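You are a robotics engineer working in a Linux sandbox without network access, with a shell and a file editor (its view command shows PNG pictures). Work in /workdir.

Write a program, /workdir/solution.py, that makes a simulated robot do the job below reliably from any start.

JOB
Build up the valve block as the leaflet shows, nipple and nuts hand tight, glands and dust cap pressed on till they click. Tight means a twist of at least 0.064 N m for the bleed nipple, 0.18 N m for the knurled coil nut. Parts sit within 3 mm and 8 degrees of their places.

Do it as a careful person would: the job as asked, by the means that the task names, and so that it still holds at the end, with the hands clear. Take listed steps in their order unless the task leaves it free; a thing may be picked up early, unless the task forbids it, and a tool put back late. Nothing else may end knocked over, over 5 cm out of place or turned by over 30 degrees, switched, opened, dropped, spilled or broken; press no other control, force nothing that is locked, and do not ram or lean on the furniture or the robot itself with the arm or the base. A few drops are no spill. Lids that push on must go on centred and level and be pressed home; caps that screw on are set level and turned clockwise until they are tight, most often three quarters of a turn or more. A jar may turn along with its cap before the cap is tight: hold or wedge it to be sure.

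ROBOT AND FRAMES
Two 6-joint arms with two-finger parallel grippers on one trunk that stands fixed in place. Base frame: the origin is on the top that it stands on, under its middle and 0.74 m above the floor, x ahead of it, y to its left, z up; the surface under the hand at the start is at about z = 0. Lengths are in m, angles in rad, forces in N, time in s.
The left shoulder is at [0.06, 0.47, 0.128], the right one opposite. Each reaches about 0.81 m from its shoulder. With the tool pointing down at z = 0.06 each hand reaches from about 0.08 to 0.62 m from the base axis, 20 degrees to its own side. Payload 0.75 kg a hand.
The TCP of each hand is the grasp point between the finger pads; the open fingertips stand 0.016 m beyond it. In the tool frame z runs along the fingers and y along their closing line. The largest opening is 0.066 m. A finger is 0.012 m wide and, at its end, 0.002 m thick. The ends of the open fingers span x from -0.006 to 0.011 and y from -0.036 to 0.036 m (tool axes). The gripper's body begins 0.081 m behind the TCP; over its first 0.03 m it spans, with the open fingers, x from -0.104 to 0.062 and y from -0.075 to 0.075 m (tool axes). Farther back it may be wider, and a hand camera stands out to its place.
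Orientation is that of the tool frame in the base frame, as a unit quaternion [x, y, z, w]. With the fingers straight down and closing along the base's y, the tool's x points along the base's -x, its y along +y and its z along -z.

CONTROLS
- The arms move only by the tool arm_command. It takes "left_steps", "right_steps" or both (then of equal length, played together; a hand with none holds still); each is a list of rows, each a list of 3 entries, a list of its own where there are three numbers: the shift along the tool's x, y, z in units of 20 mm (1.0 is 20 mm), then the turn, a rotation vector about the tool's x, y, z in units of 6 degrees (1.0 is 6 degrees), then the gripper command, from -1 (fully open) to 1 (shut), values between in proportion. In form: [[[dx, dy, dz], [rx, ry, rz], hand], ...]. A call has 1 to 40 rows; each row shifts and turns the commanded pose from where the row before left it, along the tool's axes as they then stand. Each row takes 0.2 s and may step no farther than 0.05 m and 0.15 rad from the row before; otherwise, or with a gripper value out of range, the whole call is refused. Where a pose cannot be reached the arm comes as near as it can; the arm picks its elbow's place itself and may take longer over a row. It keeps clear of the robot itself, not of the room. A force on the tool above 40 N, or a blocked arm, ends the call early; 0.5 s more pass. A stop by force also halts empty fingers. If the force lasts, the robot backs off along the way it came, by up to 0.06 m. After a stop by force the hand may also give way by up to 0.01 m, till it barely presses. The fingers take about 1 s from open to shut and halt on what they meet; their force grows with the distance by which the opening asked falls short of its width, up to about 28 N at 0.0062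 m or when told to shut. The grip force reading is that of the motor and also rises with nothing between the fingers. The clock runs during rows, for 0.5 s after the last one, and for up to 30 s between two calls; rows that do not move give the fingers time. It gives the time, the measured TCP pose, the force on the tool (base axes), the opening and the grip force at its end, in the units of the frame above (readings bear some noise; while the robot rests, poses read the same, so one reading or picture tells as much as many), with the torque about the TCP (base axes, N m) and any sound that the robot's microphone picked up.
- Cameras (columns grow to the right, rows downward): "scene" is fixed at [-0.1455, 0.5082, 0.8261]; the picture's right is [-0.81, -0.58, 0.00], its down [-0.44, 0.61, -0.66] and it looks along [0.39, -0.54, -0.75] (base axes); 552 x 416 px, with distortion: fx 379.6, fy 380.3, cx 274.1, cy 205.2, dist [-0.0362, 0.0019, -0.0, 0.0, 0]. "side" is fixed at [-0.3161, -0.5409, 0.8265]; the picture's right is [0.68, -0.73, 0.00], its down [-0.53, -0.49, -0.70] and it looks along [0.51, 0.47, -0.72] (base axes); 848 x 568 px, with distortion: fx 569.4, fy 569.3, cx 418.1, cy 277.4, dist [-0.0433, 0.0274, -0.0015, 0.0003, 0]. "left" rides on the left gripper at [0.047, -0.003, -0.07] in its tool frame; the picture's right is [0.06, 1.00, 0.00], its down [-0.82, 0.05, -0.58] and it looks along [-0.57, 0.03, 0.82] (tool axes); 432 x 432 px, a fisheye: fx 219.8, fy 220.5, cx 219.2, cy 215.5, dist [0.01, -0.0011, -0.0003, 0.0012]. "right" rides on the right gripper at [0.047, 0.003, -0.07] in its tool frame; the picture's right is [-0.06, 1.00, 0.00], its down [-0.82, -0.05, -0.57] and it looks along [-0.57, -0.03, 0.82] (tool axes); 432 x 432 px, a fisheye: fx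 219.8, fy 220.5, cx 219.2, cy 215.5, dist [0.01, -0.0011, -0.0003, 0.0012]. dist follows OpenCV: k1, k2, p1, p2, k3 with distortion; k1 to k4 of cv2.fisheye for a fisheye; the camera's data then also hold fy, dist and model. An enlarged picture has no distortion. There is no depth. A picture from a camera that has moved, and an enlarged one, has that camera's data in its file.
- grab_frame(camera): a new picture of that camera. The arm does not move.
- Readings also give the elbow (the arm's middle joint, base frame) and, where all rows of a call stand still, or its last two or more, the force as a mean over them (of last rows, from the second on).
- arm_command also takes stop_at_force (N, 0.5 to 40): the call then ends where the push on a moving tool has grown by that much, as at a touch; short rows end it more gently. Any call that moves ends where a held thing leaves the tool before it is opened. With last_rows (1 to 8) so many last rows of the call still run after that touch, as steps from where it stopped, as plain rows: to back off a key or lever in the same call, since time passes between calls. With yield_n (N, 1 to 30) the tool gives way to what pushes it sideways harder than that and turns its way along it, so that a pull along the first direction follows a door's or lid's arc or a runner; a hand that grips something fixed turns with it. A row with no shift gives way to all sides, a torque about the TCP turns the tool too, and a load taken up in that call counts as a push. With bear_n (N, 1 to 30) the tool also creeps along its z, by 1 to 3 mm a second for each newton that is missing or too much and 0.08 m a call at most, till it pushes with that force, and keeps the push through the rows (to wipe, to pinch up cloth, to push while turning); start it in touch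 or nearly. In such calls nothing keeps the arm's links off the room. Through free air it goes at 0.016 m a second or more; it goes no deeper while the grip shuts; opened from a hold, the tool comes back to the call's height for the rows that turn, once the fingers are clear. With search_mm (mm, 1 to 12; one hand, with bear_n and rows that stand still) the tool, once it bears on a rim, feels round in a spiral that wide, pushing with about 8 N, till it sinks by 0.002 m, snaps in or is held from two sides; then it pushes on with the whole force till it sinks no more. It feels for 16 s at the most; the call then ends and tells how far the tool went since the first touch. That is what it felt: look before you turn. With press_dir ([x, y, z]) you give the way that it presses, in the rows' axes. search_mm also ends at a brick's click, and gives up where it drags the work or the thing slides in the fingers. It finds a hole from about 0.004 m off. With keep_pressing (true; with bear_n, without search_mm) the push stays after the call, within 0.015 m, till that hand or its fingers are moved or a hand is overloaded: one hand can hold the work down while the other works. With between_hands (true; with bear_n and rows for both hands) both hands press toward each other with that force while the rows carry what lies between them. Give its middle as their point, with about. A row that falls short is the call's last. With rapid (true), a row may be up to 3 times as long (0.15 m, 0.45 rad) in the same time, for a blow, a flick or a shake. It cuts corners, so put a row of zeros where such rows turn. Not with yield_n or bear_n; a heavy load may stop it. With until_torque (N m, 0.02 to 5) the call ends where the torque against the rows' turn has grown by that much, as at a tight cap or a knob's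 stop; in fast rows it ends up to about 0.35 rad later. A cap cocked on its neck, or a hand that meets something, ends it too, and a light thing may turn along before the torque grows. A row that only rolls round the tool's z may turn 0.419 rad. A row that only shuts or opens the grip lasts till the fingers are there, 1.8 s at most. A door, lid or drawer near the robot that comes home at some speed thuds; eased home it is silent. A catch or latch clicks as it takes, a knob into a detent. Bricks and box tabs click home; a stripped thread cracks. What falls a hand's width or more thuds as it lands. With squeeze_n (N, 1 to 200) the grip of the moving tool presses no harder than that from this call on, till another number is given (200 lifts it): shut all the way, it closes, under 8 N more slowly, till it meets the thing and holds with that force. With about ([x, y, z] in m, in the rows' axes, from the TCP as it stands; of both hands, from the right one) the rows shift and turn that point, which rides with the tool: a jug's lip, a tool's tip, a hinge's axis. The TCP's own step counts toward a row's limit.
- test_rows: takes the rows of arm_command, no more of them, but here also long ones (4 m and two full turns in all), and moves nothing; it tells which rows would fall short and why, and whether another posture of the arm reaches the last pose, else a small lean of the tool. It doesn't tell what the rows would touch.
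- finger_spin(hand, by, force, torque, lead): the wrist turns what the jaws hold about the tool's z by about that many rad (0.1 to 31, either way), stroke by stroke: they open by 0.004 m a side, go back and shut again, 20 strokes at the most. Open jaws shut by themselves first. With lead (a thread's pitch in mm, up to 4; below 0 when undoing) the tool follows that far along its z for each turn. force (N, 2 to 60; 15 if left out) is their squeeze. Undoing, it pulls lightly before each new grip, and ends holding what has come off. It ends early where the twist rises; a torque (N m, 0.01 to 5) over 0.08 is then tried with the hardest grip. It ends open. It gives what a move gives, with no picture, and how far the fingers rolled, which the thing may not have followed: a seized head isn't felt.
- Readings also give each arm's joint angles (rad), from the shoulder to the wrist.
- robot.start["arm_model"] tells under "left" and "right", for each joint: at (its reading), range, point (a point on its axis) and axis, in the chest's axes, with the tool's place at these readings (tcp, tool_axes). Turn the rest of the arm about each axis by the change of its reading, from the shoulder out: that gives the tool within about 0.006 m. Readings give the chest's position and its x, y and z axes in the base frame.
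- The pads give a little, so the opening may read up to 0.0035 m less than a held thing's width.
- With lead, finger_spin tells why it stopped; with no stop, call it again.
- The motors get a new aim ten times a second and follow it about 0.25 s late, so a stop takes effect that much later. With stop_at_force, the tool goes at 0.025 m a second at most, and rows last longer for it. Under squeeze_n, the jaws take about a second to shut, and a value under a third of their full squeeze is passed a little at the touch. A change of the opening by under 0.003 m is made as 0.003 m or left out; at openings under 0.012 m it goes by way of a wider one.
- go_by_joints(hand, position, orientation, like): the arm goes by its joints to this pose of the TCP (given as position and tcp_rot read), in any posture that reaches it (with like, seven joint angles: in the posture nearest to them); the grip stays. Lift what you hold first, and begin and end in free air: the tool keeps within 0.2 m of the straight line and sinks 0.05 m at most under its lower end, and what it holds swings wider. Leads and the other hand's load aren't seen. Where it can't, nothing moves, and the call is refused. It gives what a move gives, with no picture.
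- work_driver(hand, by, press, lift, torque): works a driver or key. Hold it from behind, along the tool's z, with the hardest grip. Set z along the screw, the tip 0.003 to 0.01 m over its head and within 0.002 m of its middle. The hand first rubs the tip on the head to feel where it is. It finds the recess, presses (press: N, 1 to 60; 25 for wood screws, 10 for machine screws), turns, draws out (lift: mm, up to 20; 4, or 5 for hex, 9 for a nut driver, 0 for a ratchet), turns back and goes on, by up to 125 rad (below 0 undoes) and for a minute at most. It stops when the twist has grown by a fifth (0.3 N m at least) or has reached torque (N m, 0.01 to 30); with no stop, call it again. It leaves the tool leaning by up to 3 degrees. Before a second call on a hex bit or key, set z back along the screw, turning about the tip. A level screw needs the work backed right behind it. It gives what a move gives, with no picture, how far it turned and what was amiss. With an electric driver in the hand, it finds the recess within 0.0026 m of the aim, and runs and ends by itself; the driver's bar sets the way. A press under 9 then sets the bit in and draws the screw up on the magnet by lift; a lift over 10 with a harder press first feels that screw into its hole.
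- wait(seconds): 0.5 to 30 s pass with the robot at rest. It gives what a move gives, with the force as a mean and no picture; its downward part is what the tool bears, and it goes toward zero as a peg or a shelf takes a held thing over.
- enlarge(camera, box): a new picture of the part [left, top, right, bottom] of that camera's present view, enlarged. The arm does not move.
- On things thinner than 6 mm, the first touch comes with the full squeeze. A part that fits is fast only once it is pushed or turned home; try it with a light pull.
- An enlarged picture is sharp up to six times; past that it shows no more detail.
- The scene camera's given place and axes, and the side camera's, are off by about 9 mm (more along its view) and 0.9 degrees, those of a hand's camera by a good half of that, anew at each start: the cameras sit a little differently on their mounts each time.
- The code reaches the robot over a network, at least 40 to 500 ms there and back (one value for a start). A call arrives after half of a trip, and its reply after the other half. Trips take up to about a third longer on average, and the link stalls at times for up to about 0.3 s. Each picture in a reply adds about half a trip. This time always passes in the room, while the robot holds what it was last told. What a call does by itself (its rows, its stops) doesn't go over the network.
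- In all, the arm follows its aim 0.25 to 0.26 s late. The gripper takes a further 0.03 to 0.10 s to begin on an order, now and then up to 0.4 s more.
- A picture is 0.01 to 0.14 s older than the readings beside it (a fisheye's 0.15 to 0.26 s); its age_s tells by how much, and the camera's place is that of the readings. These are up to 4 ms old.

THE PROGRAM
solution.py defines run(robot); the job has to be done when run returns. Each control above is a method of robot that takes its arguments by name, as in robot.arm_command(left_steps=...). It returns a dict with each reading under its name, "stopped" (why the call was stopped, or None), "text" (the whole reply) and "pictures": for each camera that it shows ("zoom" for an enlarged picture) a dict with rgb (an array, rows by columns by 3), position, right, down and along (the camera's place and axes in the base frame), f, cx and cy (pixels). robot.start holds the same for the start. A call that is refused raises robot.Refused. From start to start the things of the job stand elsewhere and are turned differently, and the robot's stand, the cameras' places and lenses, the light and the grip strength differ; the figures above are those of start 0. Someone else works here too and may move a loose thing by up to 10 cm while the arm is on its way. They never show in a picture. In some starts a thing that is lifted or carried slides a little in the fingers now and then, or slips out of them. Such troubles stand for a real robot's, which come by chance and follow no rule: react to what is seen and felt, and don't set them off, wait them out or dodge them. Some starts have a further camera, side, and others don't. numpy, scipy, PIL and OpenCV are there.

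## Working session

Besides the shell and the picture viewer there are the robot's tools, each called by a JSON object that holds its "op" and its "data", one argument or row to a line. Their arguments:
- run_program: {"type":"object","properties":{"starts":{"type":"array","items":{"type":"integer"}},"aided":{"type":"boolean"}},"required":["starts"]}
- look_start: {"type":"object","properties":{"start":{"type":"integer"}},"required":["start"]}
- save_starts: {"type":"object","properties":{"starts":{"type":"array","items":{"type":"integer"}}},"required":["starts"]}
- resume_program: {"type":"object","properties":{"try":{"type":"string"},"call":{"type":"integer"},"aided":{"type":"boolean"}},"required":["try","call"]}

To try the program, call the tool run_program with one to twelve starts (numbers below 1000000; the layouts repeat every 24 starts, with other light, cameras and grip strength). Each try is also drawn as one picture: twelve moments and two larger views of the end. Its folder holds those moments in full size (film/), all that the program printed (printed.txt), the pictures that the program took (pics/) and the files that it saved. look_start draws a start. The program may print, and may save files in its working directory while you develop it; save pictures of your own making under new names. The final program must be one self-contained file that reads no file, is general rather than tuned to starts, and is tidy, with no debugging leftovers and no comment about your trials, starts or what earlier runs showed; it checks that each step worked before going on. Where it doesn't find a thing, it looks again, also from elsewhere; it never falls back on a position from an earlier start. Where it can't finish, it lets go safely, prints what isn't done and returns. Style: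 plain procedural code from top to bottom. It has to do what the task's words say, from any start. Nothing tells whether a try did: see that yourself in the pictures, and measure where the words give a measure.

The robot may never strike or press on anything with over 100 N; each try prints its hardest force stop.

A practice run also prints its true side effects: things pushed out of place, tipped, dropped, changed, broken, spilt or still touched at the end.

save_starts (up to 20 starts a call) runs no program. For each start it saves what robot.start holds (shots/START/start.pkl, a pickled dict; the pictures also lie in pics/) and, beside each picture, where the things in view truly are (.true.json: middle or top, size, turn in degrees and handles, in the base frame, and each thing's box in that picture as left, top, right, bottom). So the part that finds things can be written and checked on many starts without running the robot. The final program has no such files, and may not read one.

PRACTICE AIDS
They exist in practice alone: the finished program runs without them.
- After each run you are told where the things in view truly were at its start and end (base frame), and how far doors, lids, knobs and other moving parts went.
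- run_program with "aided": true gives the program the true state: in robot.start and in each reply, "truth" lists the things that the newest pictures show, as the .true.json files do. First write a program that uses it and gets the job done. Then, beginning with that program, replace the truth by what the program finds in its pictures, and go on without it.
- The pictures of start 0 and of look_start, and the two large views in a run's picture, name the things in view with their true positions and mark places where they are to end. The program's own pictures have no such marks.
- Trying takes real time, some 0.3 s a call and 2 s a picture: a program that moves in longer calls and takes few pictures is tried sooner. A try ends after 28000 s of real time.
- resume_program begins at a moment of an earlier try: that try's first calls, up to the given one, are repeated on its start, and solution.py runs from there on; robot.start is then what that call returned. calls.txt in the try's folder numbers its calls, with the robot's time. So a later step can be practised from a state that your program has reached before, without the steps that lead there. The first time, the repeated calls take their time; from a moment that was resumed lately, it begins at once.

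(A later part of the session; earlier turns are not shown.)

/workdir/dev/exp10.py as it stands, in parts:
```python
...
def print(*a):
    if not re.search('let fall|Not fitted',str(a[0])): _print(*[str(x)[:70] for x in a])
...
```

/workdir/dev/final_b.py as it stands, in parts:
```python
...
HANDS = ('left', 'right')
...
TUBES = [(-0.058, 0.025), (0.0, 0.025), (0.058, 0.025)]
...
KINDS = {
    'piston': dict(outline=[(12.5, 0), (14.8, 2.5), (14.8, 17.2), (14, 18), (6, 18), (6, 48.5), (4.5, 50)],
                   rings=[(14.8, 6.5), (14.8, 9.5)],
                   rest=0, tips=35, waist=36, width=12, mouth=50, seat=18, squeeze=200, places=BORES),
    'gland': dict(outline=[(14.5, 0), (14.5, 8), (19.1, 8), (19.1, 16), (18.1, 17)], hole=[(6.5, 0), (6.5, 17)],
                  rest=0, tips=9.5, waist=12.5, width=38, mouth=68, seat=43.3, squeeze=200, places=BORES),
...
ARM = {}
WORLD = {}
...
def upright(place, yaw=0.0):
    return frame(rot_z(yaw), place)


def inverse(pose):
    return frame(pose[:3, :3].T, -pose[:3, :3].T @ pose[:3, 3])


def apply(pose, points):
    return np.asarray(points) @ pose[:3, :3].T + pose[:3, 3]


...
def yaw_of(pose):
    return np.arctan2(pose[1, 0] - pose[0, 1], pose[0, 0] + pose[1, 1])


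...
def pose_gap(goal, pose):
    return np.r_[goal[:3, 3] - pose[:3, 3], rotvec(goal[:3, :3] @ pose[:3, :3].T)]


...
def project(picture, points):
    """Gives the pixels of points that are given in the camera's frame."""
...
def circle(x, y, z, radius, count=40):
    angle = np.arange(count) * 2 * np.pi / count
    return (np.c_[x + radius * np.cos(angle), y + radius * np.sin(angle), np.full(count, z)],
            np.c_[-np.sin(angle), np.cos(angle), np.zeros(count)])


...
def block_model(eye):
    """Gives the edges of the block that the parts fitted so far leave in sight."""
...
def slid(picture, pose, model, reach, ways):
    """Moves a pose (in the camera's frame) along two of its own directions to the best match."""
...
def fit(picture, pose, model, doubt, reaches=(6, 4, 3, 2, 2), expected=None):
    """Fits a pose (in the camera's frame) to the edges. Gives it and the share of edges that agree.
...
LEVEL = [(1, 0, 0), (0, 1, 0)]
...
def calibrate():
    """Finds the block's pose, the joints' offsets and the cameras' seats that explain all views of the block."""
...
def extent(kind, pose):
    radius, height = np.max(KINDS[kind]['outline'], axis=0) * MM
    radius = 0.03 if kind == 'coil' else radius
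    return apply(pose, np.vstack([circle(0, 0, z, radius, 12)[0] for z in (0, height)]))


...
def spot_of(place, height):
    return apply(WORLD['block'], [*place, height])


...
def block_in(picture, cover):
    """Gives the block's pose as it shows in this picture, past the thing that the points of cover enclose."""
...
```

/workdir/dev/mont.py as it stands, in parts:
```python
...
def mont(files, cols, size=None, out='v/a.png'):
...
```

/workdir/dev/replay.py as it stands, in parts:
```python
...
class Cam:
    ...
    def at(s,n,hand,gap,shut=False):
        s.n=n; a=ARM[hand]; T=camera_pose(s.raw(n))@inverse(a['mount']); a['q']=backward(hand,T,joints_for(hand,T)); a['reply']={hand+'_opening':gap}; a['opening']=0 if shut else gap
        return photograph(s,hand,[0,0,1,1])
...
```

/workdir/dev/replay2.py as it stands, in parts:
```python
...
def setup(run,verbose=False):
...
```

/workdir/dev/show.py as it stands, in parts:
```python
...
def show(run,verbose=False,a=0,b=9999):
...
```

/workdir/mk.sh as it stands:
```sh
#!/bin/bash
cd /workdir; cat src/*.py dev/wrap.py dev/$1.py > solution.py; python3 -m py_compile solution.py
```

```bash
cd /workdir; cat t92.py; cat dev/replay.py; cat src/e_block.py
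```

```text
import sys; sys.path.insert(0,'dev')
from replay2 import *
R=setup('029_start17'); print(len(WORLD['views']),WORLD['block'][:3,3]*1000,np.degrees(yaw_of(WORLD['block'])))
WORLD['fitted']=[(k,p) for k in list(KINDS)[:-1] for p in KINDS[k]['places']]
N={}; show.note=lambda w,**k: N.update({w:k})
I=[]
for n,hand in [(783,'right'),(866,'right'),(869,'right'),(908,'right'),(920,'right'),(936,'right'),(975,'right'),(989,'right'),(1006,'right'),(1046,'right'),(1095,'right')]:
    p=R.at(n,hand,.066); foot=spot_of(TUBES[0],.095); b=block_in(p,extent('nut',upright(foot))); s=measure_in_place(p,b,'nut',TUBES[0]); l=N['seen']
    print(n,'block %.2f'%N['block']['share'],N['block']['change'][:3,3]*1000,s is not None,'share %.2f colour %.2f match %.2f'%(l['share'],l['colour'],l['match']),'z %.1f'%(l['local'][2,3]*1000))
    im=draw(p,'nut',b@l['local']); u,v=project(p,apply(inverse(p['pose']),[foot]))[0].astype(int); im=cv2.copyMakeBorder(im,100,100,100,100,0); I.append(im[v+20:v+200,u+10:u+190])
mont(I,6,330)
"""replay helpers for clean runs: pictures from pics/, state from a logged twin"""
import sys,json; sys.path.insert(0,'/workdir/dev')
from show import *
import show
from mont import mont
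class Cam:
    def __init__(s,run): s.run=run; s.n=None
    def raw(s,n):
        p=json.load(open(f'/workdir/runs/{s.run}/pics/{n:03d}_zoom.json')); p['rgb']=cv2.imread(f'/workdir/runs/{s.run}/pics/{n:03d}_zoom.png')[...,::-1].copy(); return p
    def enlarge(s,camera,box): return dict(pictures=dict(zoom=s.raw(s.n)))
    def at(s,n,hand,gap,shut=False):
        s.n=n; a=ARM[hand]; T=camera_pose(s.raw(n))@inverse(a['mount']); a['q']=backward(hand,T,joints_for(hand,T)); a['reply']={hand+'_opening':gap}; a['opening']=0 if shut else gap
        return photograph(s,hand,[0,0,1,1])
def draw(p,kind,pose,colour=(255,255,0),im=None):
    im=np.clip(np.sqrt(p['rgb'][...,::-1]/255.)*255,0,255).astype(np.uint8).copy() if im is None else im; seen=inverse(p['pose'])@pose
    for u,v in project(p,apply(seen,part_model(kind)(inverse(seen)[:3,3])[0])): cv2.circle(im,(int(u),int(v)),1,colour,-1)
    return im
# ---------------------------------------------------------------- the block and the calibration

FREE = (0.1, 0.1, 0.1, 1, 1, 1)
LEVEL = [(1, 0, 0), (0, 1, 0)]


def block_corners():
    return apply(WORLD['block'], [(x * BLOCK_HALF[0], y * BLOCK_HALF[1], BLOCK_TOP) for x in (-1, 1) for y in (-1, 1)])


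def search_block(picture):
    """Looks for the block anywhere in the picture. Gives its pose in the camera's frame and the agreement."""
    step, corner, size, rim = 0.002, (-0.05, -0.25), 250, 60
    view = top_view(picture, picture['soft'], BLOCK_TOP, corner, (size, size), step)
    maps = [np.pad(m, rim) for m in edge_maps(view, 12.0, 4)]
    points, directions = block_model(np.array([0, 0, 1.0]))
    flat = points[:, 2] < BLOCK_TOP + MM
    guesses = []
    for yaw in np.radians(np.arange(0, 360, 4)):
        cells = np.round((points[flat] @ rot_z(yaw).T)[:, :2] / step).astype(int) + rim
        bins = direction_bins(directions[flat] @ rot_z(yaw + np.pi / 2).T)
        match = sum(maps[k][v:v + size, u:u + size] for (u, v), k in zip(cells, bins))
        v, u = np.unravel_index(match.argmax(), match.shape)
        guesses.append((match.max(), upright([corner[0] + u * step, corner[1] + v * step, 0], yaw)))
    guesses.sort(key=lambda guess: -guess[0])
    fits = [fit(picture, inverse(picture['pose']) @ pose, block_model, FREE, (12, 10, 8, 6, 4, 3, 2, 2))
            for _, pose in guesses[:8]]
    return max(fits, key=lambda result: result[1])


def calibrate():
    """Finds the block's pose, the joints' offsets and the cameras' seats that explain all views of the block."""
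    doubt = np.r_[1, 1, 10, ([0.03, 0.01, 0.01, 0.06, 0.03, 0.04] + [0.006] * 3 + [0.008] * 3) * 2]
    middle = upright([0, 0, 0.06])

    def misfit(values):
        WORLD['block'] = upright([values[0], values[1], 0], values[2])
        ARM['left']['error'], ARM['right']['error'] = values[3:15], values[15:]
        gaps = [pose_gap(true_tool(hand, q) @ true_mount(hand) @ seen @ middle, WORLD['block'] @ middle)
                for hand, q, seen in WORLD['views']]
        gaps = np.array(gaps) / ([0.0003] * 3 + [0.0025] * 3)
        return np.r_[values / doubt, gaps.ravel()]

    values = np.r_[WORLD['block'][:2, 3], yaw_of(WORLD['block']), ARM['left']['error'], ARM['right']['error']]
    for _ in range(3):
        now = misfit(values)
        jacobian = np.array([misfit(values + change) - now for change in np.eye(27) * 1e-6]).T / 1e-6
        values = values - np.linalg.lstsq(jacobian, now, rcond=None)[0]
    return np.abs(misfit(values)[27:]).reshape(-1, 6).max(axis=1)


def view_block(robot, hand, anywhere):
    """Photographs the block and calibrates anew. Tells whether the block was seen."""
    if anywhere:
        picture = photograph(robot, hand, [65, 0, 365, 300])
        seen, share = search_block(picture)
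    else:
        picture = photograph_around(robot, hand, block_corners(), 0.015)
        seen = slid(picture, inverse(picture['pose']) @ WORLD['block'], block_model, 50, LEVEL)
        seen, share = fit(picture, seen, block_model, FREE, (10, 8, 6, 4, 3, 2, 2))
    if share < 0.65:
        return False
    if not WORLD['views']:
        WORLD['block'] = picture['pose'] @ seen
    WORLD['views'].append((hand, picture['q'], seen))
    misfits = calibrate()
    if misfits.max() > 6 and len(misfits) > 2:
        del WORLD['views'][misfits.argmax()]
        calibrate()
    return True


def calibrate_hand(robot, hand):
    make_way(robot, hand)
    side = ARM[hand]['side']
    for x, y in ((0.2, 0.05), (0.25, 0.08), (0.17, 0.1), (0.3, 0.1), (0.22, 0.15)):
        travel(robot, hand, frame(tool_axes(0), [x, y * side, 0.23]))
        if view_block(robot, hand, True):
            break
    else:
        raise Trouble('the valve block was not found')
    middle = apply(WORLD['block'], [0, 0, 0.06])
    heading = bearing(hand, middle)
    things, points = standing_things(), hand_points(FULLY_OPEN)
    for roll, inward, sideways in ((2.4, 0.15, 0), (1.6, 0.55, 0), (0.8, 0.25, 0.4), (0, 0.05, 0), (-0.5, 0.5, 0),
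                                   (-1.2, 0.2, -0.3), (-2.3, 0.2, 0.1), (-1.5, 0.45, 0.3), (0.3, 0.3, -0.3)):
        lean = rot(rot_z(heading) @ [sideways * -side, -inward, 0])
        for outward in np.arange(0, 0.08, 0.01):
            axes = lean @ tool_axes(heading + roll * side)
            pose = within_reach(hand, frame(axes, middle + axes @ [-0.02, 0, -0.115] + [outward, 0, outward / 3]))
            if clearance(apply(pose, points), things) > 0.025:
                travel(robot, hand, pose)
                view_block(robot, hand, False)
                break
    if sum(view[0] == hand for view in WORLD['views']) < 5:
        raise Trouble('the %s camera could not be calibrated on the block' % hand)
```

```bash
cd /workdir; sed -i "s/\[(783,'right'),(866,'right'),(869,'right'),/[(783,'left'),(866,'left'),(869,'left'),/" t92.py; ./mk.sh exp6 >/dev/null; time python3 t92.py; cp dev/final_b.py solution.py; sed -n 760,860p runs/029_start17/calls.txt | cut -c1-170
```

```text
20 [123.2  20.7   0. ] 90.26534086848326
783 block 0.53 [ 0.1 -0.7  0. ] False share 0.24 colour 1.00 match 0.91 z 104.2
866 block 0.75 [-0.6 -1.9  0.6] False share 0.31 colour 1.00 match 0.91 z 94.7
869 block 0.63 [-0.3 -1.3  0.4] False share 0.23 colour 1.00 match 0.92 z 98.5
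908 block 0.69 [ 0.9 -0.5  0.1] True share 0.82 colour 1.00 match 1.22 z 95.3
920 block 0.90 [-0.3  0.   0.2] True share 0.81 colour 1.00 match 1.19 z 96.2
936 block 0.80 [0.4 0.1 0.1] True share 0.89 colour 1.00 match 1.34 z 96.8
975 block 0.92 [0.4 0.2 0.1] True share 0.67 colour 1.00 match 1.18 z 95.8
989 block 0.86 [-0.1  0.1  0.1] True share 0.93 colour 1.00 match 1.36 z 97.1
1006 block 0.81 [ 0.2 -0.3  0. ] True share 0.76 colour 1.00 match 1.30 z 93.8
1046 block 0.89 [0.4 0.5 0.1] True share 0.70 colour 1.00 match 1.18 z 95.8
1095 block 0.80 [ 0.8 -0.4  0.2] True share 0.74 colour 1.00 match 1.23 z 95.4
760 1390.4 s arm_command
761 1391.5 s arm_command
762 1392.5 s arm_command
763 1393.4 s go_by_joints
764 1394.4 s arm_command
765 1403.3 s arm_command
766 1404.3 s arm_command
767 1405.4 s arm_command
768 1406.5 s arm_command
769 1410.8 s arm_command
770 1413.1 s arm_command
771 1414.0 s arm_command
772 1414.9 s arm_command
773 1415.8 s arm_command
774 1416.7 s arm_command
775 1417.6 s arm_command
776 1418.5 s arm_command
777 1419.6 s arm_command
778 1420.4 s arm_command
779 1421.3 s arm_command
780 1422.2 s arm_command
781 1423.1 s arm_command
782 1424.0 s arm_command
783 1424.8 s arm_command
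784 1425.7 s arm_command
785 1426.6 s arm_command
786 1427.7 s arm_command
787 1428.5 s arm_command
788 1429.6 s arm_command
789 1430.7 s arm_command
790 1431.5 s go_by_joints
791 1432.6 s arm_command
792 1441.3 s arm_command
793 1442.2 s arm_command
794 1443.3 s arm_command
795 1444.5 s arm_command
796 1445.4 s arm_command
797 1446.4 s arm_command
798 1447.2 s arm_command
799 1448.1 s arm_command
800 1449.0 s arm_command
801 1450.0 s arm_command
802 1451.1 s arm_command
803 1452.0 s go_by_joints
804 1453.9 s arm_command
805 1455.7 s arm_command
806 1456.6 s go_by_joints
807 1456.8 s enlarge
808 1460.9 s arm_command
809 1461.8 s go_by_joints
810 1461.9 s enlarge
811 1464.8 s arm_command
812 1465.0 s enlarge
813 1467.0 s arm_command
814 1467.1 s enlarge
815 1469.1 s arm_command
816 1469.3 s enlarge
817 1471.3 s arm_command
818 1471.5 s enlarge
819 1475.7 s arm_command
820 1475.8 s enlarge
821 1479.4 s arm_command
822 1479.6 s enlarge
823 1481.3 s arm_command
824 1484.1 s arm_command
825 1484.2 s enlarge
826 1486.2 s arm_command
827 1486.4 s enlarge
828 1488.3 s arm_command
829 1488.5 s enlarge
830 1490.6 s arm_command
831 1490.8 s enlarge
832 1495.0 s arm_command
833 1495.1 s enlarge
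834 1498.5 s arm_command
835 1498.7 s enlarge
836 1509.8 s arm_command
837 1509.9 s enlarge
838 1511.5 s arm_command
839 1511.6 s enlarge
840 1513.2 s arm_command
841 1513.4 s enlarge
842 1514.3 s go_by_joints
843 1518.0 s arm_command
844 1518.9 s arm_command
845 1521.2 s arm_command
846 1522.7 s arm_command
847 1523.5 s go_by_joints
848 1523.7 s enlarge
849 1530.5 s arm_command
850 1532.3 s arm_command
851 1533.6 s arm_command
852 1537.1 s arm_command
853 1538.2 s arm_command
854 1539.3 s arm_command
855 1541.3 s arm_command
856 1542.4 s arm_command
857 1543.3 s go_by_joints
858 1544.5 s arm_command
859 1545.4 s go_by_joints
860 1545.5 s enlarge
real	0m11.398s
user	0m11.467s
sys	0m0.312s
```

View /workdir/v/a.png

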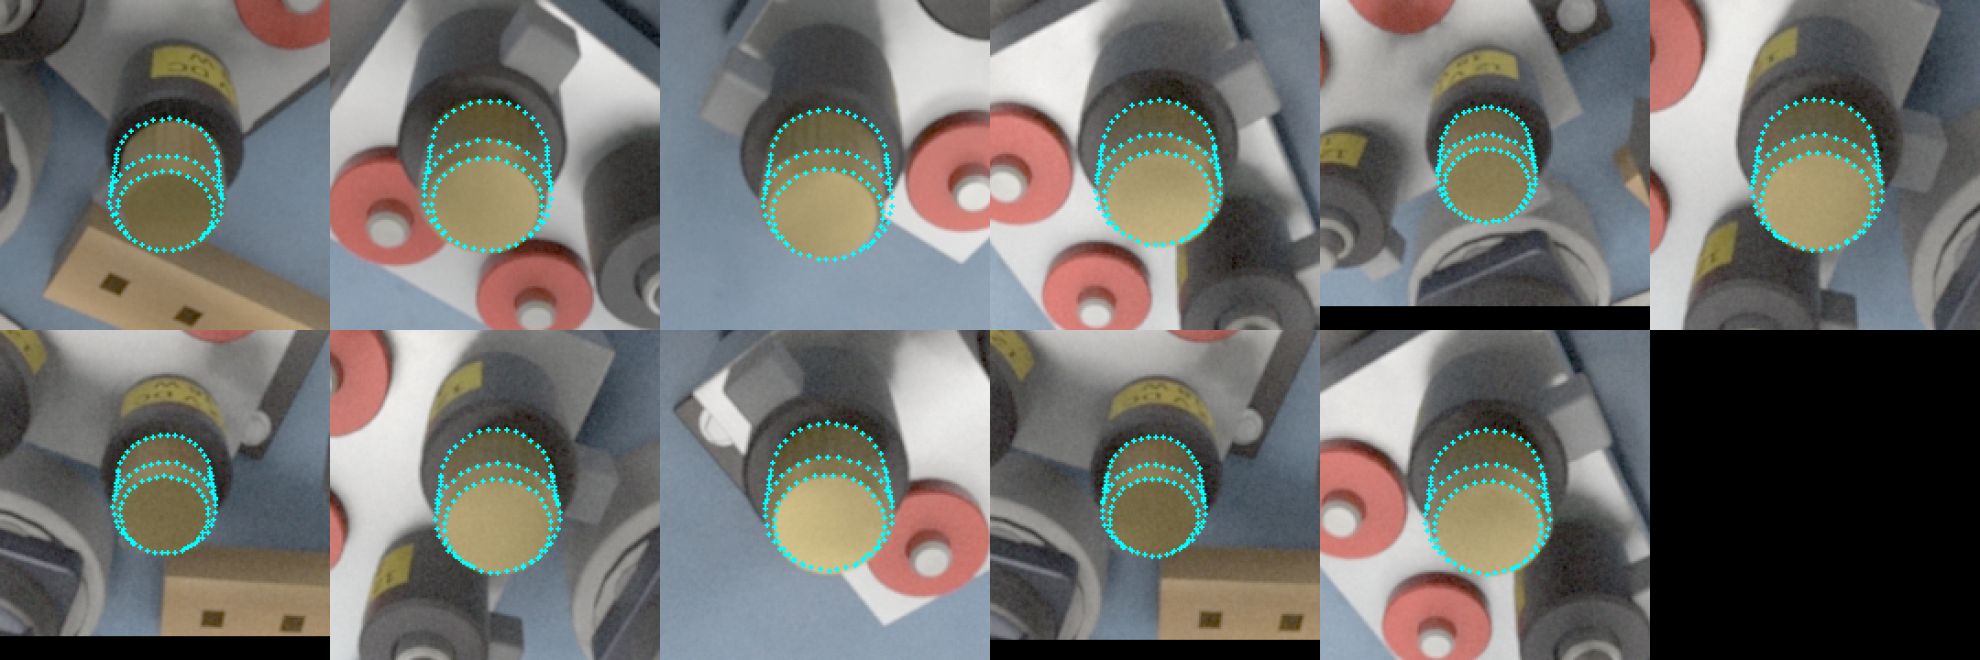

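```bash
cd /workdir; cat src/c_vision.py; sed -n 1,140p src/a_geom.py
```

```text
# ---------------------------------------------------------------- pictures

TABLE_COLOUR = np.array([88, 110, 135])


def colour_gains(picture):
    """Gives the factors that take out a camera's cast, from the table's blue in a picture."""
    pixels = cv2.GaussianBlur(picture['rgb'], (0, 0), 1.5)[10:150, 80:350].reshape(-1, 3) + 1.0
    pixels = pixels[pixels[:, 1] > 45]
    blueness = pixels[:, 2] / pixels[:, 0]
    gains = TABLE_COLOUR / np.median(pixels[blueness > np.percentile(blueness, 70)], axis=0)
    return np.float32(gains / gains[1] ** 0.3)


def camera_pose(picture):
    return frame(squared_up([picture['right'], picture['down'], picture['along']]), picture['position'])


def project(picture, points):
    """Gives the pixels of points that are given in the camera's frame."""
    middle = [picture['cx'], picture['cy']]
    if picture.get('model') == 'fisheye':
        off = np.hypot(points[:, 0], points[:, 1]) + 1e-12
        angle = np.arctan2(off, points[:, 2])
        bent = angle * np.polyval([*picture['dist'][3::-1], 1], angle ** 2)
        return points[:, :2] * (bent / off)[:, None] * [picture['f'], picture['fy']] + middle
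    return picture['f'] * points[:, :2] / np.maximum(points[:, 2:], 1e-4) + middle


def inside(picture, pixels, border=3):
    size = np.array(picture['rgb'].shape[1::-1])
    return ((pixels > border) & (pixels < size - 1 - border)).all(axis=-1)


def unhidden(picture, pixels):
    """Tells which pixels lie in the picture and beside the fingers."""
    seen = inside(picture, pixels)
    u, v = np.round(pixels[seen]).astype(int).T
    seen[seen] = picture['fingers'][v, u] == 0
    return seen


def finger_outline(gap):
    """Gives the corners of the finger on the tool's +y side, for jaws that are gap apart."""
    corners = [(9, 0, 16), (-2, 0, 16), (9, 2.5, 16), (-2, 2.5, 16), (14, 2, -10), (14, 14.5, -10),
               (-15, 3, -20), (-15, 18, -20), (18, 5, -45), (18, 28, -45), (-20, 5, -45), (-20, 28, -45)]
    return np.array(corners) * MM + [0, gap / 2, 0]


def photograph(robot, hand, box):
    """Takes an enlarged picture and adds the camera's true pose and a mask of the fingers to it."""
    arm = ARM[hand]
    picture = dict(robot.enlarge(camera=hand, box=[int(round(b)) for b in box])['pictures']['zoom'])
    arm['q'] = backward(hand, camera_pose(picture) @ inverse(arm['mount']), arm['q'])
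    glare = picture['rgb'].min(axis=2, keepdims=True) > 245
    picture['rgb'] = np.where(glare, 255, np.clip(picture['rgb'] * arm['gains'], 0, 255)).astype(np.uint8)
    picture['q'] = arm['q']
    picture['pose'] = true_tool(hand) @ true_mount(hand)
    picture['soft'] = cv2.GaussianBlur(np.sqrt(picture['rgb'].astype(np.float32)) * 16, (0, 0), 0.9)
    picture['fingers'] = np.zeros(picture['rgb'].shape[:2], np.uint8)
    for side in (1, -1):
        corners = finger_outline(arm['reply'][hand + '_opening']) * [1, side, 1]
        pixels = np.clip(project(picture, apply(inverse(true_mount(hand)), corners)), -9000, 9000)
        cv2.fillConvexPoly(picture['fingers'], cv2.convexHull(pixels.astype(np.int32)), 1)
    return picture


def photograph_around(robot, hand, points, margin):
    """Takes an enlarged picture that holds these points with a margin round them."""
    local = apply(inverse(true_tool(hand) @ true_mount(hand)), points)
    pixels = project(ARM[hand]['lens'], local)
    low, high = pixels.min(axis=0), pixels.max(axis=0)
    half = (high - low).max() / 2 + margin * ARM[hand]['lens']['f'] / np.linalg.norm(local, axis=1).mean()
    half = np.clip(half, 40, 150)
    middle = np.clip((low + high) / 2, half, np.array(ARM[hand]['lens']['rgb'].shape[1::-1]) - half)
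    return photograph(robot, hand, np.r_[middle - half, middle + half])


# An edge model is a function of the eye's place. It gives points on the edges that can be
# seen from there, with the edges' directions, in the thing's own frame.

def circle(x, y, z, radius, count=40):
    angle = np.arange(count) * 2 * np.pi / count
    return (np.c_[x + radius * np.cos(angle), y + radius * np.sin(angle), np.full(count, z)],
            np.c_[-np.sin(angle), np.cos(angle), np.zeros(count)])


UNIT_CIRCLE = circle(0, 0, 0, 1)[0]
CONNECTOR = np.array([(x, y, z) for x in (-7, 7) for y in (18, 28.8) for z in (20, 36)]) * MM


def segment(start, end, count=8):
    start, end = np.array(start, float), np.array(end, float)
    shares = (np.arange(count) + 0.5) / count
    return start + shares[:, None] * (end - start), np.tile((end - start) / np.linalg.norm(end - start), (count, 1))


def flanks(x, y, low, high, radius, eye, count=8):
    way = eye[:2] - [x, y]
    facing, spread = np.arctan2(way[1], way[0]), np.arccos(min(radius / np.linalg.norm(way), 1))
    return [segment([x + radius * np.cos(a), y + radius * np.sin(a), low],
                    [x + radius * np.cos(a), y + radius * np.sin(a), high], count)
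            for a in (facing + spread, facing - spread)]


def hidden(points, eye, posts):
    """Tells which points lie behind upright tubes (x, y, low, high, radius, bore)."""
    behind = np.zeros(len(points), bool)
    way = eye - points
    for x, y, low, high, radius, bore in posts:
        enter, leave = np.sort(np.clip((np.array([[low], [high]]) - points[:, 2]) / (way[:, 2] + 1e-12), 0, 1), axis=0)
        off = points[:, :2] - [x, y]
        nearest = np.clip(-(off * way[:, :2]).sum(1) / ((way[:, :2] ** 2).sum(1) + 1e-12), enter, leave)
        least, first, last = [np.linalg.norm(off + at[:, None] * way[:, :2], axis=1) for at in (nearest, enter, leave)]
        behind |= (leave > enter + 1e-4) & (least < radius) & (np.maximum(first, last) > bore)
    return behind


def visible(edges, eye, posts):
    points, directions = np.vstack([e[0] for e in edges]), np.vstack([e[1] for e in edges])
    seen = ~hidden(points, eye, posts)
    return points[seen], directions[seen]


def posts_of(kind, foot=(0, 0, 0), grown=-0.00015):
    outline = np.array(KINDS[kind]['outline']) * MM
    bores, heights = np.array(KINDS[kind].get('hole', [(0, 0)])).T * MM
    return [(foot[0], foot[1], foot[2] + a[1], foot[2] + b[1], min(a[0], b[0]) + grown,
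             np.interp([a[1], b[1]], heights, bores).max() - grown)
            for a, b in zip(outline, outline[1:]) if b[1] > a[1]]


def key_edges(kind, eye):
    """Gives the edges that show how a part is turned: the nipple's hexagon, the coil's connector and label."""
    if kind == 'coil':
        label = [rot_z(side * LABEL) @ np.array([(0, 0), (-19.1, -19.1), (9, 31)]) * MM for side in (-1, 1)]
        middle = CONNECTOR.mean(axis=0)
        box = [(a, b) for i, a in enumerate(CONNECTOR) for b in CONNECTOR[:i] if (a != b).sum() == 1
               and max(a[1], b[1]) > middle[1] and ((eye - a) * (a - middle) > 0)[a == b].any()]
        return [segment(a, b) for a, b in [*box, *[ends.T for ends in label]]]
    edges = []
    if kind == 'nipple':
        for facing in np.arange(6) * np.pi / 3:
            turn = rot_z(facing) * MM
            edges.append(segment(turn @ [7, -4, 20], turn @ [7, 4, 20], 6))
            edges.append(segment(turn @ [6.1, -3.5, 21], turn @ [6.1, 3.5, 21], 4))
            if (turn.T @ eye)[0] > 0.01 * MM:
                edges.append(segment(turn @ [7, -4, 9], turn @ [7, 4, 9], 6))
                edges += [segment(turn @ [7, y, 9], turn @ [7, y, 20], 4) for y in (-4.04, 4.04)]
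    return edges


def part_model(kind, sunk=-1.0, keyed=True):
    """Gives the edge model of a part that is hidden up to sunk over its foot."""
    outline = [c for c in KINDS[kind]['outline'] if kind != 'nipple' or not 6 < c[0] < 8]
    outline, rings = np.array(outline) * MM, np.array(KINDS[kind].get('hole', []) + KINDS[kind].get('rings', [])) * MM

    def model(eye):
        edges = [circle(0, 0, z, radius, 24 + int(radius / 0.0008)) for radius, z in [*outline, *rings]]
        for a, b in zip(outline, outline[1:]):
            if a[0] == b[0] and b[1] - a[1] > 0.003:
                edges += flanks(0, 0, a[1], b[1], a[0], eye, 3 + int((b[1] - a[1]) / 0.003))
        points, directions = visible(edges + (key_edges(kind, eye) if keyed else []), eye, posts_of(kind))
        return points[points[:, 2] > sunk], directions[points[:, 2] > sunk]
    return model


def block_model(eye):
    """Gives the edges of the block that the parts fitted so far leave in sight."""
    x, y = BLOCK_HALF
    corners = [(-x, -y, BLOCK_TOP), (x, -y, BLOCK_TOP), (x, y, BLOCK_TOP), (-x, y, BLOCK_TOP)]
    edges = [segment(corners[i - 1], corners[i], 40 if i % 2 else 24) for i in range(4)]
    edges += [circle(*bore, BLOCK_TOP, 0.0155) for bore in BORES] + [circle(*PORTS[0], BLOCK_TOP, 0.0056, 20)]
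    posts = []
    for tube in TUBES:
        edges += [circle(*tube, TUBE_TOP - 0.0002, 0.0055, 24)]
        edges += flanks(*tube, BLOCK_TOP + 0.005, TUBE_TOP - 0.003, 0.008, eye)
        posts.append((*tube, BLOCK_TOP, TUBE_TOP - 0.0007, 0.0077, 0))
    for kind, place in WORLD['fitted']:
        posts += posts_of(kind, (*place, KINDS[kind]['seat'] * MM), 0.001)
    return visible(edges, eye, posts)


def edge_normals(picture, pose, points, directions):
    pixels = project(picture, apply(pose, points))
    along = project(picture, apply(pose, points + 1e-4 * directions)) - pixels
    along /= np.linalg.norm(along, axis=1)[:, None] + 1e-12
    return pixels, np.c_[-along[:, 1], along[:, 0]]


def find_edges(picture, pixels, normals, reach):
    """Looks for an edge within reach across each pixel. Gives where it is and whether there is one."""
    steps = np.arange(-reach - 1, reach + 1.01, 0.5)
    along = np.c_[-normals[:, 1], normals[:, 0]]
    profile = 0
    for aside in (-1.5, 0, 1.5):
        grid = ((pixels + aside * along)[:, None] + steps[None, :, None] * normals[:, None]).astype(np.float32)
        profile = profile + cv2.remap(picture['soft'], grid[..., 0], grid[..., 1], cv2.INTER_LINEAR,
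                                      borderMode=cv2.BORDER_REPLICATE) / 3
    steps, slope = steps[1:-1], np.sqrt(((profile[:, 2:] - profile[:, :-2]) ** 2).mean(2))
    peaks = np.zeros_like(slope)
    peaks[:, 1:-1] = slope[:, 1:-1] * ((slope[:, 1:-1] >= slope[:, :-2]) & (slope[:, 1:-1] > slope[:, 2:]))
    liking = np.minimum(peaks, 25) ** 0.7 * np.exp(-0.5 * (steps / (0.6 * reach)) ** 2)
    best, rows = np.clip(liking.argmax(1), 1, len(steps) - 2), np.arange(len(pixels))
    a, b, c = slope[rows, best - 1], slope[rows, best], slope[rows, best + 1]
    offset = steps[best] + 0.25 * np.clip((a - c) / np.minimum(a - 2 * b + c, -1e-6), -1, 1)
    return pixels + offset[:, None] * normals, peaks[rows, best] > 2.5


def edge_maps(soft, full=8.0, spread=3):
    """Gives, for twelve directions across an edge, how clearly such an edge lies near each pixel."""
    across_x, across_y = cv2.Sobel(soft, cv2.CV_32F, 1, 0) / 8, cv2.Sobel(soft, cv2.CV_32F, 0, 1) / 8
    maps = []
    for angle in np.arange(12) * np.pi / 12:
        cos, sin = np.float32(np.cos(angle)), np.float32(np.sin(angle))
        across = np.linalg.norm(across_x * cos + across_y * sin, axis=2)
        along = np.linalg.norm(across_y * cos - across_x * sin, axis=2)
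        clear = cv2.dilate(np.clip((across - 2 * along) / full, 0, 1), np.ones((spread, spread)))
        maps.append(cv2.GaussianBlur(clear, (0, 0), 1.2))
    return maps


def edges_of(picture):
    if 'edges' not in picture:
        picture['edges'] = edge_maps(picture['soft'])
    return picture['edges']


def direction_bins(normals):
    return np.round(np.arctan2(normals[:, 1], normals[:, 0]) / np.pi * 12).astype(int) % 12


def shift_matches(picture, pose, model, reach):
    """Slides the model's edges over the picture. Gives how well they match at each shift in pixels."""
    pixels, normals = edge_normals(picture, pose, *model(inverse(pose)[:3, 3]))
    seen = unhidden(picture, pixels)
    maps = [np.pad(m, reach) for m in edges_of(picture)]
    match = np.zeros((2 * reach + 1, 2 * reach + 1), np.float32)
    for (u, v), k in zip(np.round(pixels[seen]).astype(int), direction_bins(normals[seen])):
        match += maps[k][v:v + 2 * reach + 1, u:u + 2 * reach + 1]
    return match / max(seen.sum(), 1)


def best_shift(picture, pose, model, reach):
    match = shift_matches(picture, pose, model, reach)
    return np.array(np.unravel_index(match.argmax(), match.shape)[::-1]) - reach


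def slid(picture, pose, model, reach, ways):
    """Moves a pose (in the camera's frame) along two of its own directions to the best match."""
    for _ in range(2):
        middle = model(inverse(pose)[:3, 3])[0].mean(axis=0)
        pixels = project(picture, apply(pose, np.vstack([middle, middle + np.array(ways) * MM])))
        amounts = np.linalg.solve((pixels[1:] - pixels[0]).T, best_shift(picture, pose, model, reach))
        pose = pose @ upright(amounts @ np.array(ways) * MM)
        reach = min(reach, 12)
    return pose


def fit(picture, pose, model, doubt, reaches=(6, 4, 3, 2, 2), expected=None):
    """Fits a pose (in the camera's frame) to the edges. Gives it and the share of edges that agree.

    doubt tells how far the pose may lie from the expected one, along and about its own axes.
    """
    expected = pose if expected is None else expected
    prior = np.diag(1 / np.array(doubt) ** 2)
    share = 0.0
    for reach in reaches:
        points, directions = model(inverse(pose)[:3, 3])
        pixels, normals = edge_normals(picture, pose, points, directions)
        seen = unhidden(picture, pixels)
        if seen.sum() < 15:
            return pose, 0.0
        found, there = find_edges(picture, pixels[seen], normals[seen], reach)
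        points, normals, found = points[seen][there], normals[seen][there], found[there]
        for narrowing in (1, 1.5, 2, 2.5):
            misses = [((project(picture, apply(nudged(pose, change), points)) - found) * normals).sum(1)
                      for change in np.vstack([np.zeros(6), np.eye(6) * 1e-5])]
            jacobian = (np.array(misses[1:]) - misses[0]).T / 1e-5
            weights = 1 / (1 + (misses[0] / max(0.5, reach * 0.4 / narrowing)) ** 2) ** 2
            away = inverse(expected) @ pose
            pull = jacobian.T @ (weights * misses[0]) + prior @ np.r_[away[:3, 3], rotvec(away[:3, :3])]
            pose = nudged(pose, -np.linalg.solve(jacobian.T @ (jacobian * weights[:, None]) + prior, pull))
        share = (np.abs(misses[0]) < 1.0).sum() / seen.sum()
    return pose, share


def silhouette(picture, kind, pose):
    """Gives the pixels that a part covers at this pose in the camera's frame."""
    def filled(pieces):
        mask = np.zeros_like(picture['fingers'])
        for points in pieces:
            pixels = np.clip(project(picture, apply(pose, points)) * 16, -99999, 99999).astype(np.int32)
            cv2.fillConvexPoly(mask, cv2.convexHull(pixels), 1, shift=4)
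        return mask

    def rims(name):
        return [UNIT_CIRCLE * radius * MM + [0, 0, height * MM] for radius, height in KINDS[kind].get(name, [(0, 0)])]

    slices = [np.vstack(pair) for pair in zip(rims('outline'), rims('outline')[1:])]
    body = filled(slices + [CONNECTOR] * (kind == 'coil'))
    return body > filled(rims('hole')[:1]) & filled(rims('hole')[-1:])


def least(cost, count, step):
    """Gives the count values near zero at which cost is least."""
    values = np.zeros(count)
    for size in (step, -step / 3):
        simplex = values + np.vstack([np.zeros(count), np.eye(count) * size])
        options = dict(initial_simplex=simplex, xatol=0.03, fatol=1)
        values = minimize(cost, values, method='Nelder-Mead', options=options).x
    return values


def top_view(picture, layer, height, corner, size, step):
    """Redraws a layer of the picture as seen from straight above, true for things at this height."""
    x, y = np.meshgrid(corner[0] + np.arange(size[0]) * step, corner[1] + np.arange(size[1]) * step)
    local = apply(inverse(picture['pose']), np.c_[x.ravel(), y.ravel(), np.full(x.size, height)])
    grid = project(picture, local).astype(np.float32).reshape(*x.shape, 2)
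    return cv2.remap(layer, grid[..., 0], grid[..., 1], cv2.INTER_LINEAR)


"""Builds up the disconnect valve block as its leaflet shows.

Each hand camera is first calibrated on the block. The parts are then looked for on the
table and fitted in the leaflet's order. Every part is measured where it stands, again in
the fingers and once more in its place. Lengths are in m, unless a table says mm.
"""
import re

import cv2
import numpy as np
from scipy.optimize import minimize
from scipy.spatial.transform import Rotation

MM = 0.001
HANDS = ('left', 'right')

# The block's frame lies on the table under its middle, x toward the nipple, y toward the tubes.
BLOCK_HALF = (0.086, 0.050)
BLOCK_TOP = 0.050
TUBE_TOP = 0.102
BORES = [(-0.056, -0.025), (-0.002, -0.025)]
PORTS = [(0.056, -0.025)]
TUBES = [(-0.058, 0.025), (0.0, 0.025), (0.058, 0.025)]

# The parts in the leaflet's order. Sizes are in mm, and heights count from a part's own foot.
#   outline, hole, rings: radius and height of its outer corners, its inner corners and further circles
#   tips, waist, width:   where the fingertips hold it, where they do if it has fallen over, its width there
#   rest, mouth, seat:    its foot's height over the table where it is laid out, meets its place and is home
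#   squeeze:              the grip in N
KINDS = {
    'piston': dict(outline=[(12.5, 0), (14.8, 2.5), (14.8, 17.2), (14, 18), (6, 18), (6, 48.5), (4.5, 50)],
                   rings=[(14.8, 6.5), (14.8, 9.5)],
                   rest=0, tips=35, waist=36, width=12, mouth=50, seat=18, squeeze=200, places=BORES),
    'gland': dict(outline=[(14.5, 0), (14.5, 8), (19.1, 8), (19.1, 16), (18.1, 17)], hole=[(6.5, 0), (6.5, 17)],
                  rest=0, tips=9.5, waist=12.5, width=38, mouth=68, seat=43.3, squeeze=200, places=BORES),
    'nipple': dict(outline=[(4.7, 0), (4.7, 9), (7, 9), (7, 20), (6.1, 21), (3.1, 21), (3.1, 24.6), (4.2, 27),
                            (4.2, 28.5), (2.45, 32)],
                   rest=21, tips=11.5, waist=15, width=14, mouth=50, seat=41, squeeze=24, places=PORTS),
    'cap': dict(outline=[(7.2, 0), (7.2, 12), (5.5, 15)], rings=[(5.2, 0)],
                rest=0, tips=4, waist=8, width=14.4, mouth=73, seat=62.3, squeeze=12, places=PORTS),
    'plunger': dict(outline=[(1.7, 0), (5.1, 6), (5.1, 45.1), (4.2, 46)], rings=[(5.1, 30), (5.1, 32)],
                    rest=12, tips=34, waist=38, width=10.2, mouth=102, seat=66, squeeze=200, places=TUBES),
    'seal': dict(outline=[(13, 0), (14, 1), (14, 4), (13, 5)], hole=[(9.3, 0), (8.5, 0.8), (8.5, 4.2), (9.3, 5)],
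                 rest=30.5, tips=-1, waist=2.5, width=28, mouth=102, seat=50.5, squeeze=200, places=TUBES),
    'coil': dict(outline=[(17.6, 0), (19.1, 1.5), (19.1, 38.5), (17.6, 40)],
                 hole=[(9.5, 0), (8.3, 1.2), (8.3, 38.8), (9.5, 40)],
                 rest=0, tips=22, waist=13, width=38, mouth=102, seat=55, squeeze=200, places=TUBES),
    'nut': dict(outline=[(12.3, 0), (13, 0.7), (13, 18.5), (11, 22)], rings=[(8.8, 0)],
                rest=0, tips=4, waist=12, width=26, mouth=102, seat=95, squeeze=200, places=TUBES),
}

# pitch in mm; turn: rad from the thread's start till it is nearly home; twist: N m that count as
# tight, with a margin; flats: rad between the ways to grip it; tips: the fingertips' height in mm.
THREADS = {
    'nipple': dict(pitch=1.0, turn=36, twist=0.12, flats=np.pi / 3, tips=54.5),
    'nut': dict(pitch=1.5, turn=20, twist=0.21, flats=0.01, tips=101.5),
}
CLICKING = ('gland', 'cap')
RUBBER = ('cap', 'seal')
COIL_TURN = np.radians(2)       # a coil is set this far round, since its nut takes it back a little
LABEL = np.radians(62)          # how far a coil's label reaches to either side, opposite the connector

ARM = {}
WORLD = {}


class Trouble(Exception):
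    """A step could not be done."""


def size_of(kind, name):
    return KINDS[kind][name] * MM


def height_of(kind):
    return KINDS[kind]['outline'][-1][1] * MM


# ---------------------------------------------------------------- frames

def rot(vector):
    return cv2.Rodrigues(np.asarray(vector, float))[0]


def rot_z(angle):
    return rot([0, 0, angle])


def rotvec(matrix):
    return Rotation.from_matrix(matrix).as_rotvec()


def frame(axes, place):
    pose = np.eye(4)
    pose[:3, :3] = axes
    pose[:3, 3] = place
    return pose


def upright(place, yaw=0.0):
    return frame(rot_z(yaw), place)


def inverse(pose):
    return frame(pose[:3, :3].T, -pose[:3, :3].T @ pose[:3, 3])


def apply(pose, points):
    return np.asarray(points) @ pose[:3, :3].T + pose[:3, 3]


def nudged(pose, change):
    return pose @ frame(rot(change[3:]), change[:3])


def shifted(pose, shift):
    return frame(pose[:3, :3], pose[:3, 3] + shift)


def turned(pose, centre, angle):
    return upright(centre, angle) @ upright(-centre) @ pose


def yaw_of(pose):
    return np.arctan2(pose[1, 0] - pose[0, 1], pose[0, 0] + pose[1, 1])


def tilt_of(pose):
    return np.arccos(np.clip(pose[2, 2], -1, 1))


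def wrap(angle, period=2 * np.pi):
    return (angle + period / 2) % period - period / 2


def squared_up(columns):
    u, _, vt = np.linalg.svd(np.array(columns, float).T)
    return u @ vt
```

```bash
cd /workdir; cat > t93.py <<'E'
import sys; sys.path.insert(0,'dev')
from replay2 import *
R=setup('029_start17'); print(len(WORLD['views']),WORLD['block'][:3,3]*1000,np.degrees(yaw_of(WORLD['block'])))
print([v[0][0] for v in WORLD['views']], np.round(calibrate(),1))
for h in HANDS: print(h,np.round(ARM[h]['error'],4))
WORLD['fitted']=[(k,p) for k in list(KINDS)[:-1] for p in KINDS[k]['places']]
N={}; show.note=lambda w,**k: N.update({w:k})
I=[]
for n,hand in [(783,'left'),(866,'left'),(869,'left')]:
    p=R.at(n,hand,.066); foot=spot_of(TUBES[0],.095); b=block_in(p,extent('nut',upright(foot)))
    print(n,np.round(p['q'],2),'share',N['block']['share'],np.round(pose_gap(b,WORLD['block'])*1000,1))
    im=np.clip(np.sqrt(p['rgb'][...,::-1]/255.)*255,0,255).astype(np.uint8).copy(); im=cv2.resize(im,None,fx=2,fy=2,interpolation=cv2.INTER_CUBIC)
    s0=inverse(p['pose'])@WORLD['block']
    s2=slid(p,s0,block_model,30,LEVEL); s2,sh=fit(p,s2,block_model,(0.002,0.002,0.001,0.01,0.01,0.01),(8,6,4,3,2,2))
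    print('   free',sh,np.round(pose_gap(p['pose']@s2,WORLD['block'])*1000,1))
    for seen,c in ((s0,(0,0,255)),(inverse(p['pose'])@b,(255,255,0)),(s2,(0,255,0))):
        for u,v in project(p,apply(seen,block_model(inverse(seen)[:3,3])[0])): cv2.circle(im,(int(2*u+1),int(2*v+1)),1,c,-1)
    I.append(im)
mont(I,3,660)
E
./mk.sh exp6 >/dev/null; python3 t93.py; cp dev/final_b.py solution.py
```

```text
20 [123.2  20.7   0. ] 90.26534086848326
['l', 'l', 'l', 'l', 'l', 'l', 'l', 'l', 'l', 'r', 'r', 'r', 'r', 'r', 'r', 'r', 'r', 'r', 'r', 'r'] [1.7 2.3 2.5 4.  2.5 2.2 2.9 4.5 1.3 2.7 2.6 2.7 3.3 3.1 3.5 4.9 2.  4.7 4.4 4.9]
left [-0. -0.  0. -0.  0. -0. -0. -0. -0.  0.  0.  0.]
right [-0.  -0.  -0.   0.1  0.  -0.1  0.   0.  -0.   0.  -0.  -0. ]
783 [ 1.5  0.5  1.1  0.   1.5 -0.9] share 0.5263157894736842 [ 0.7  0.1  0.  -0.2  0.3  0.5]
   free 0.9491525423728814 [ 0.4 -2.   1.2 -3.2  4.4  0.6]
866 [1.5 0.6 0.9 0.  1.6 2.2] share 0.75 [ 1.9 -0.6  0.6 -0.  -0.9 -1.3]
   free 0.922077922077922 [ 2.  -2.2  0.9  2.1 -6.1  0.4]
869 [1.5 0.5 1.1 0.  1.5 0.5] share 0.6290322580645161 [ 1.3 -0.3  0.4  0.4 -0.3 -0.7]
   free 0.7352941176470589 [ 1.6 -2.6  0.2  5.1 -3.1  2.4]
```

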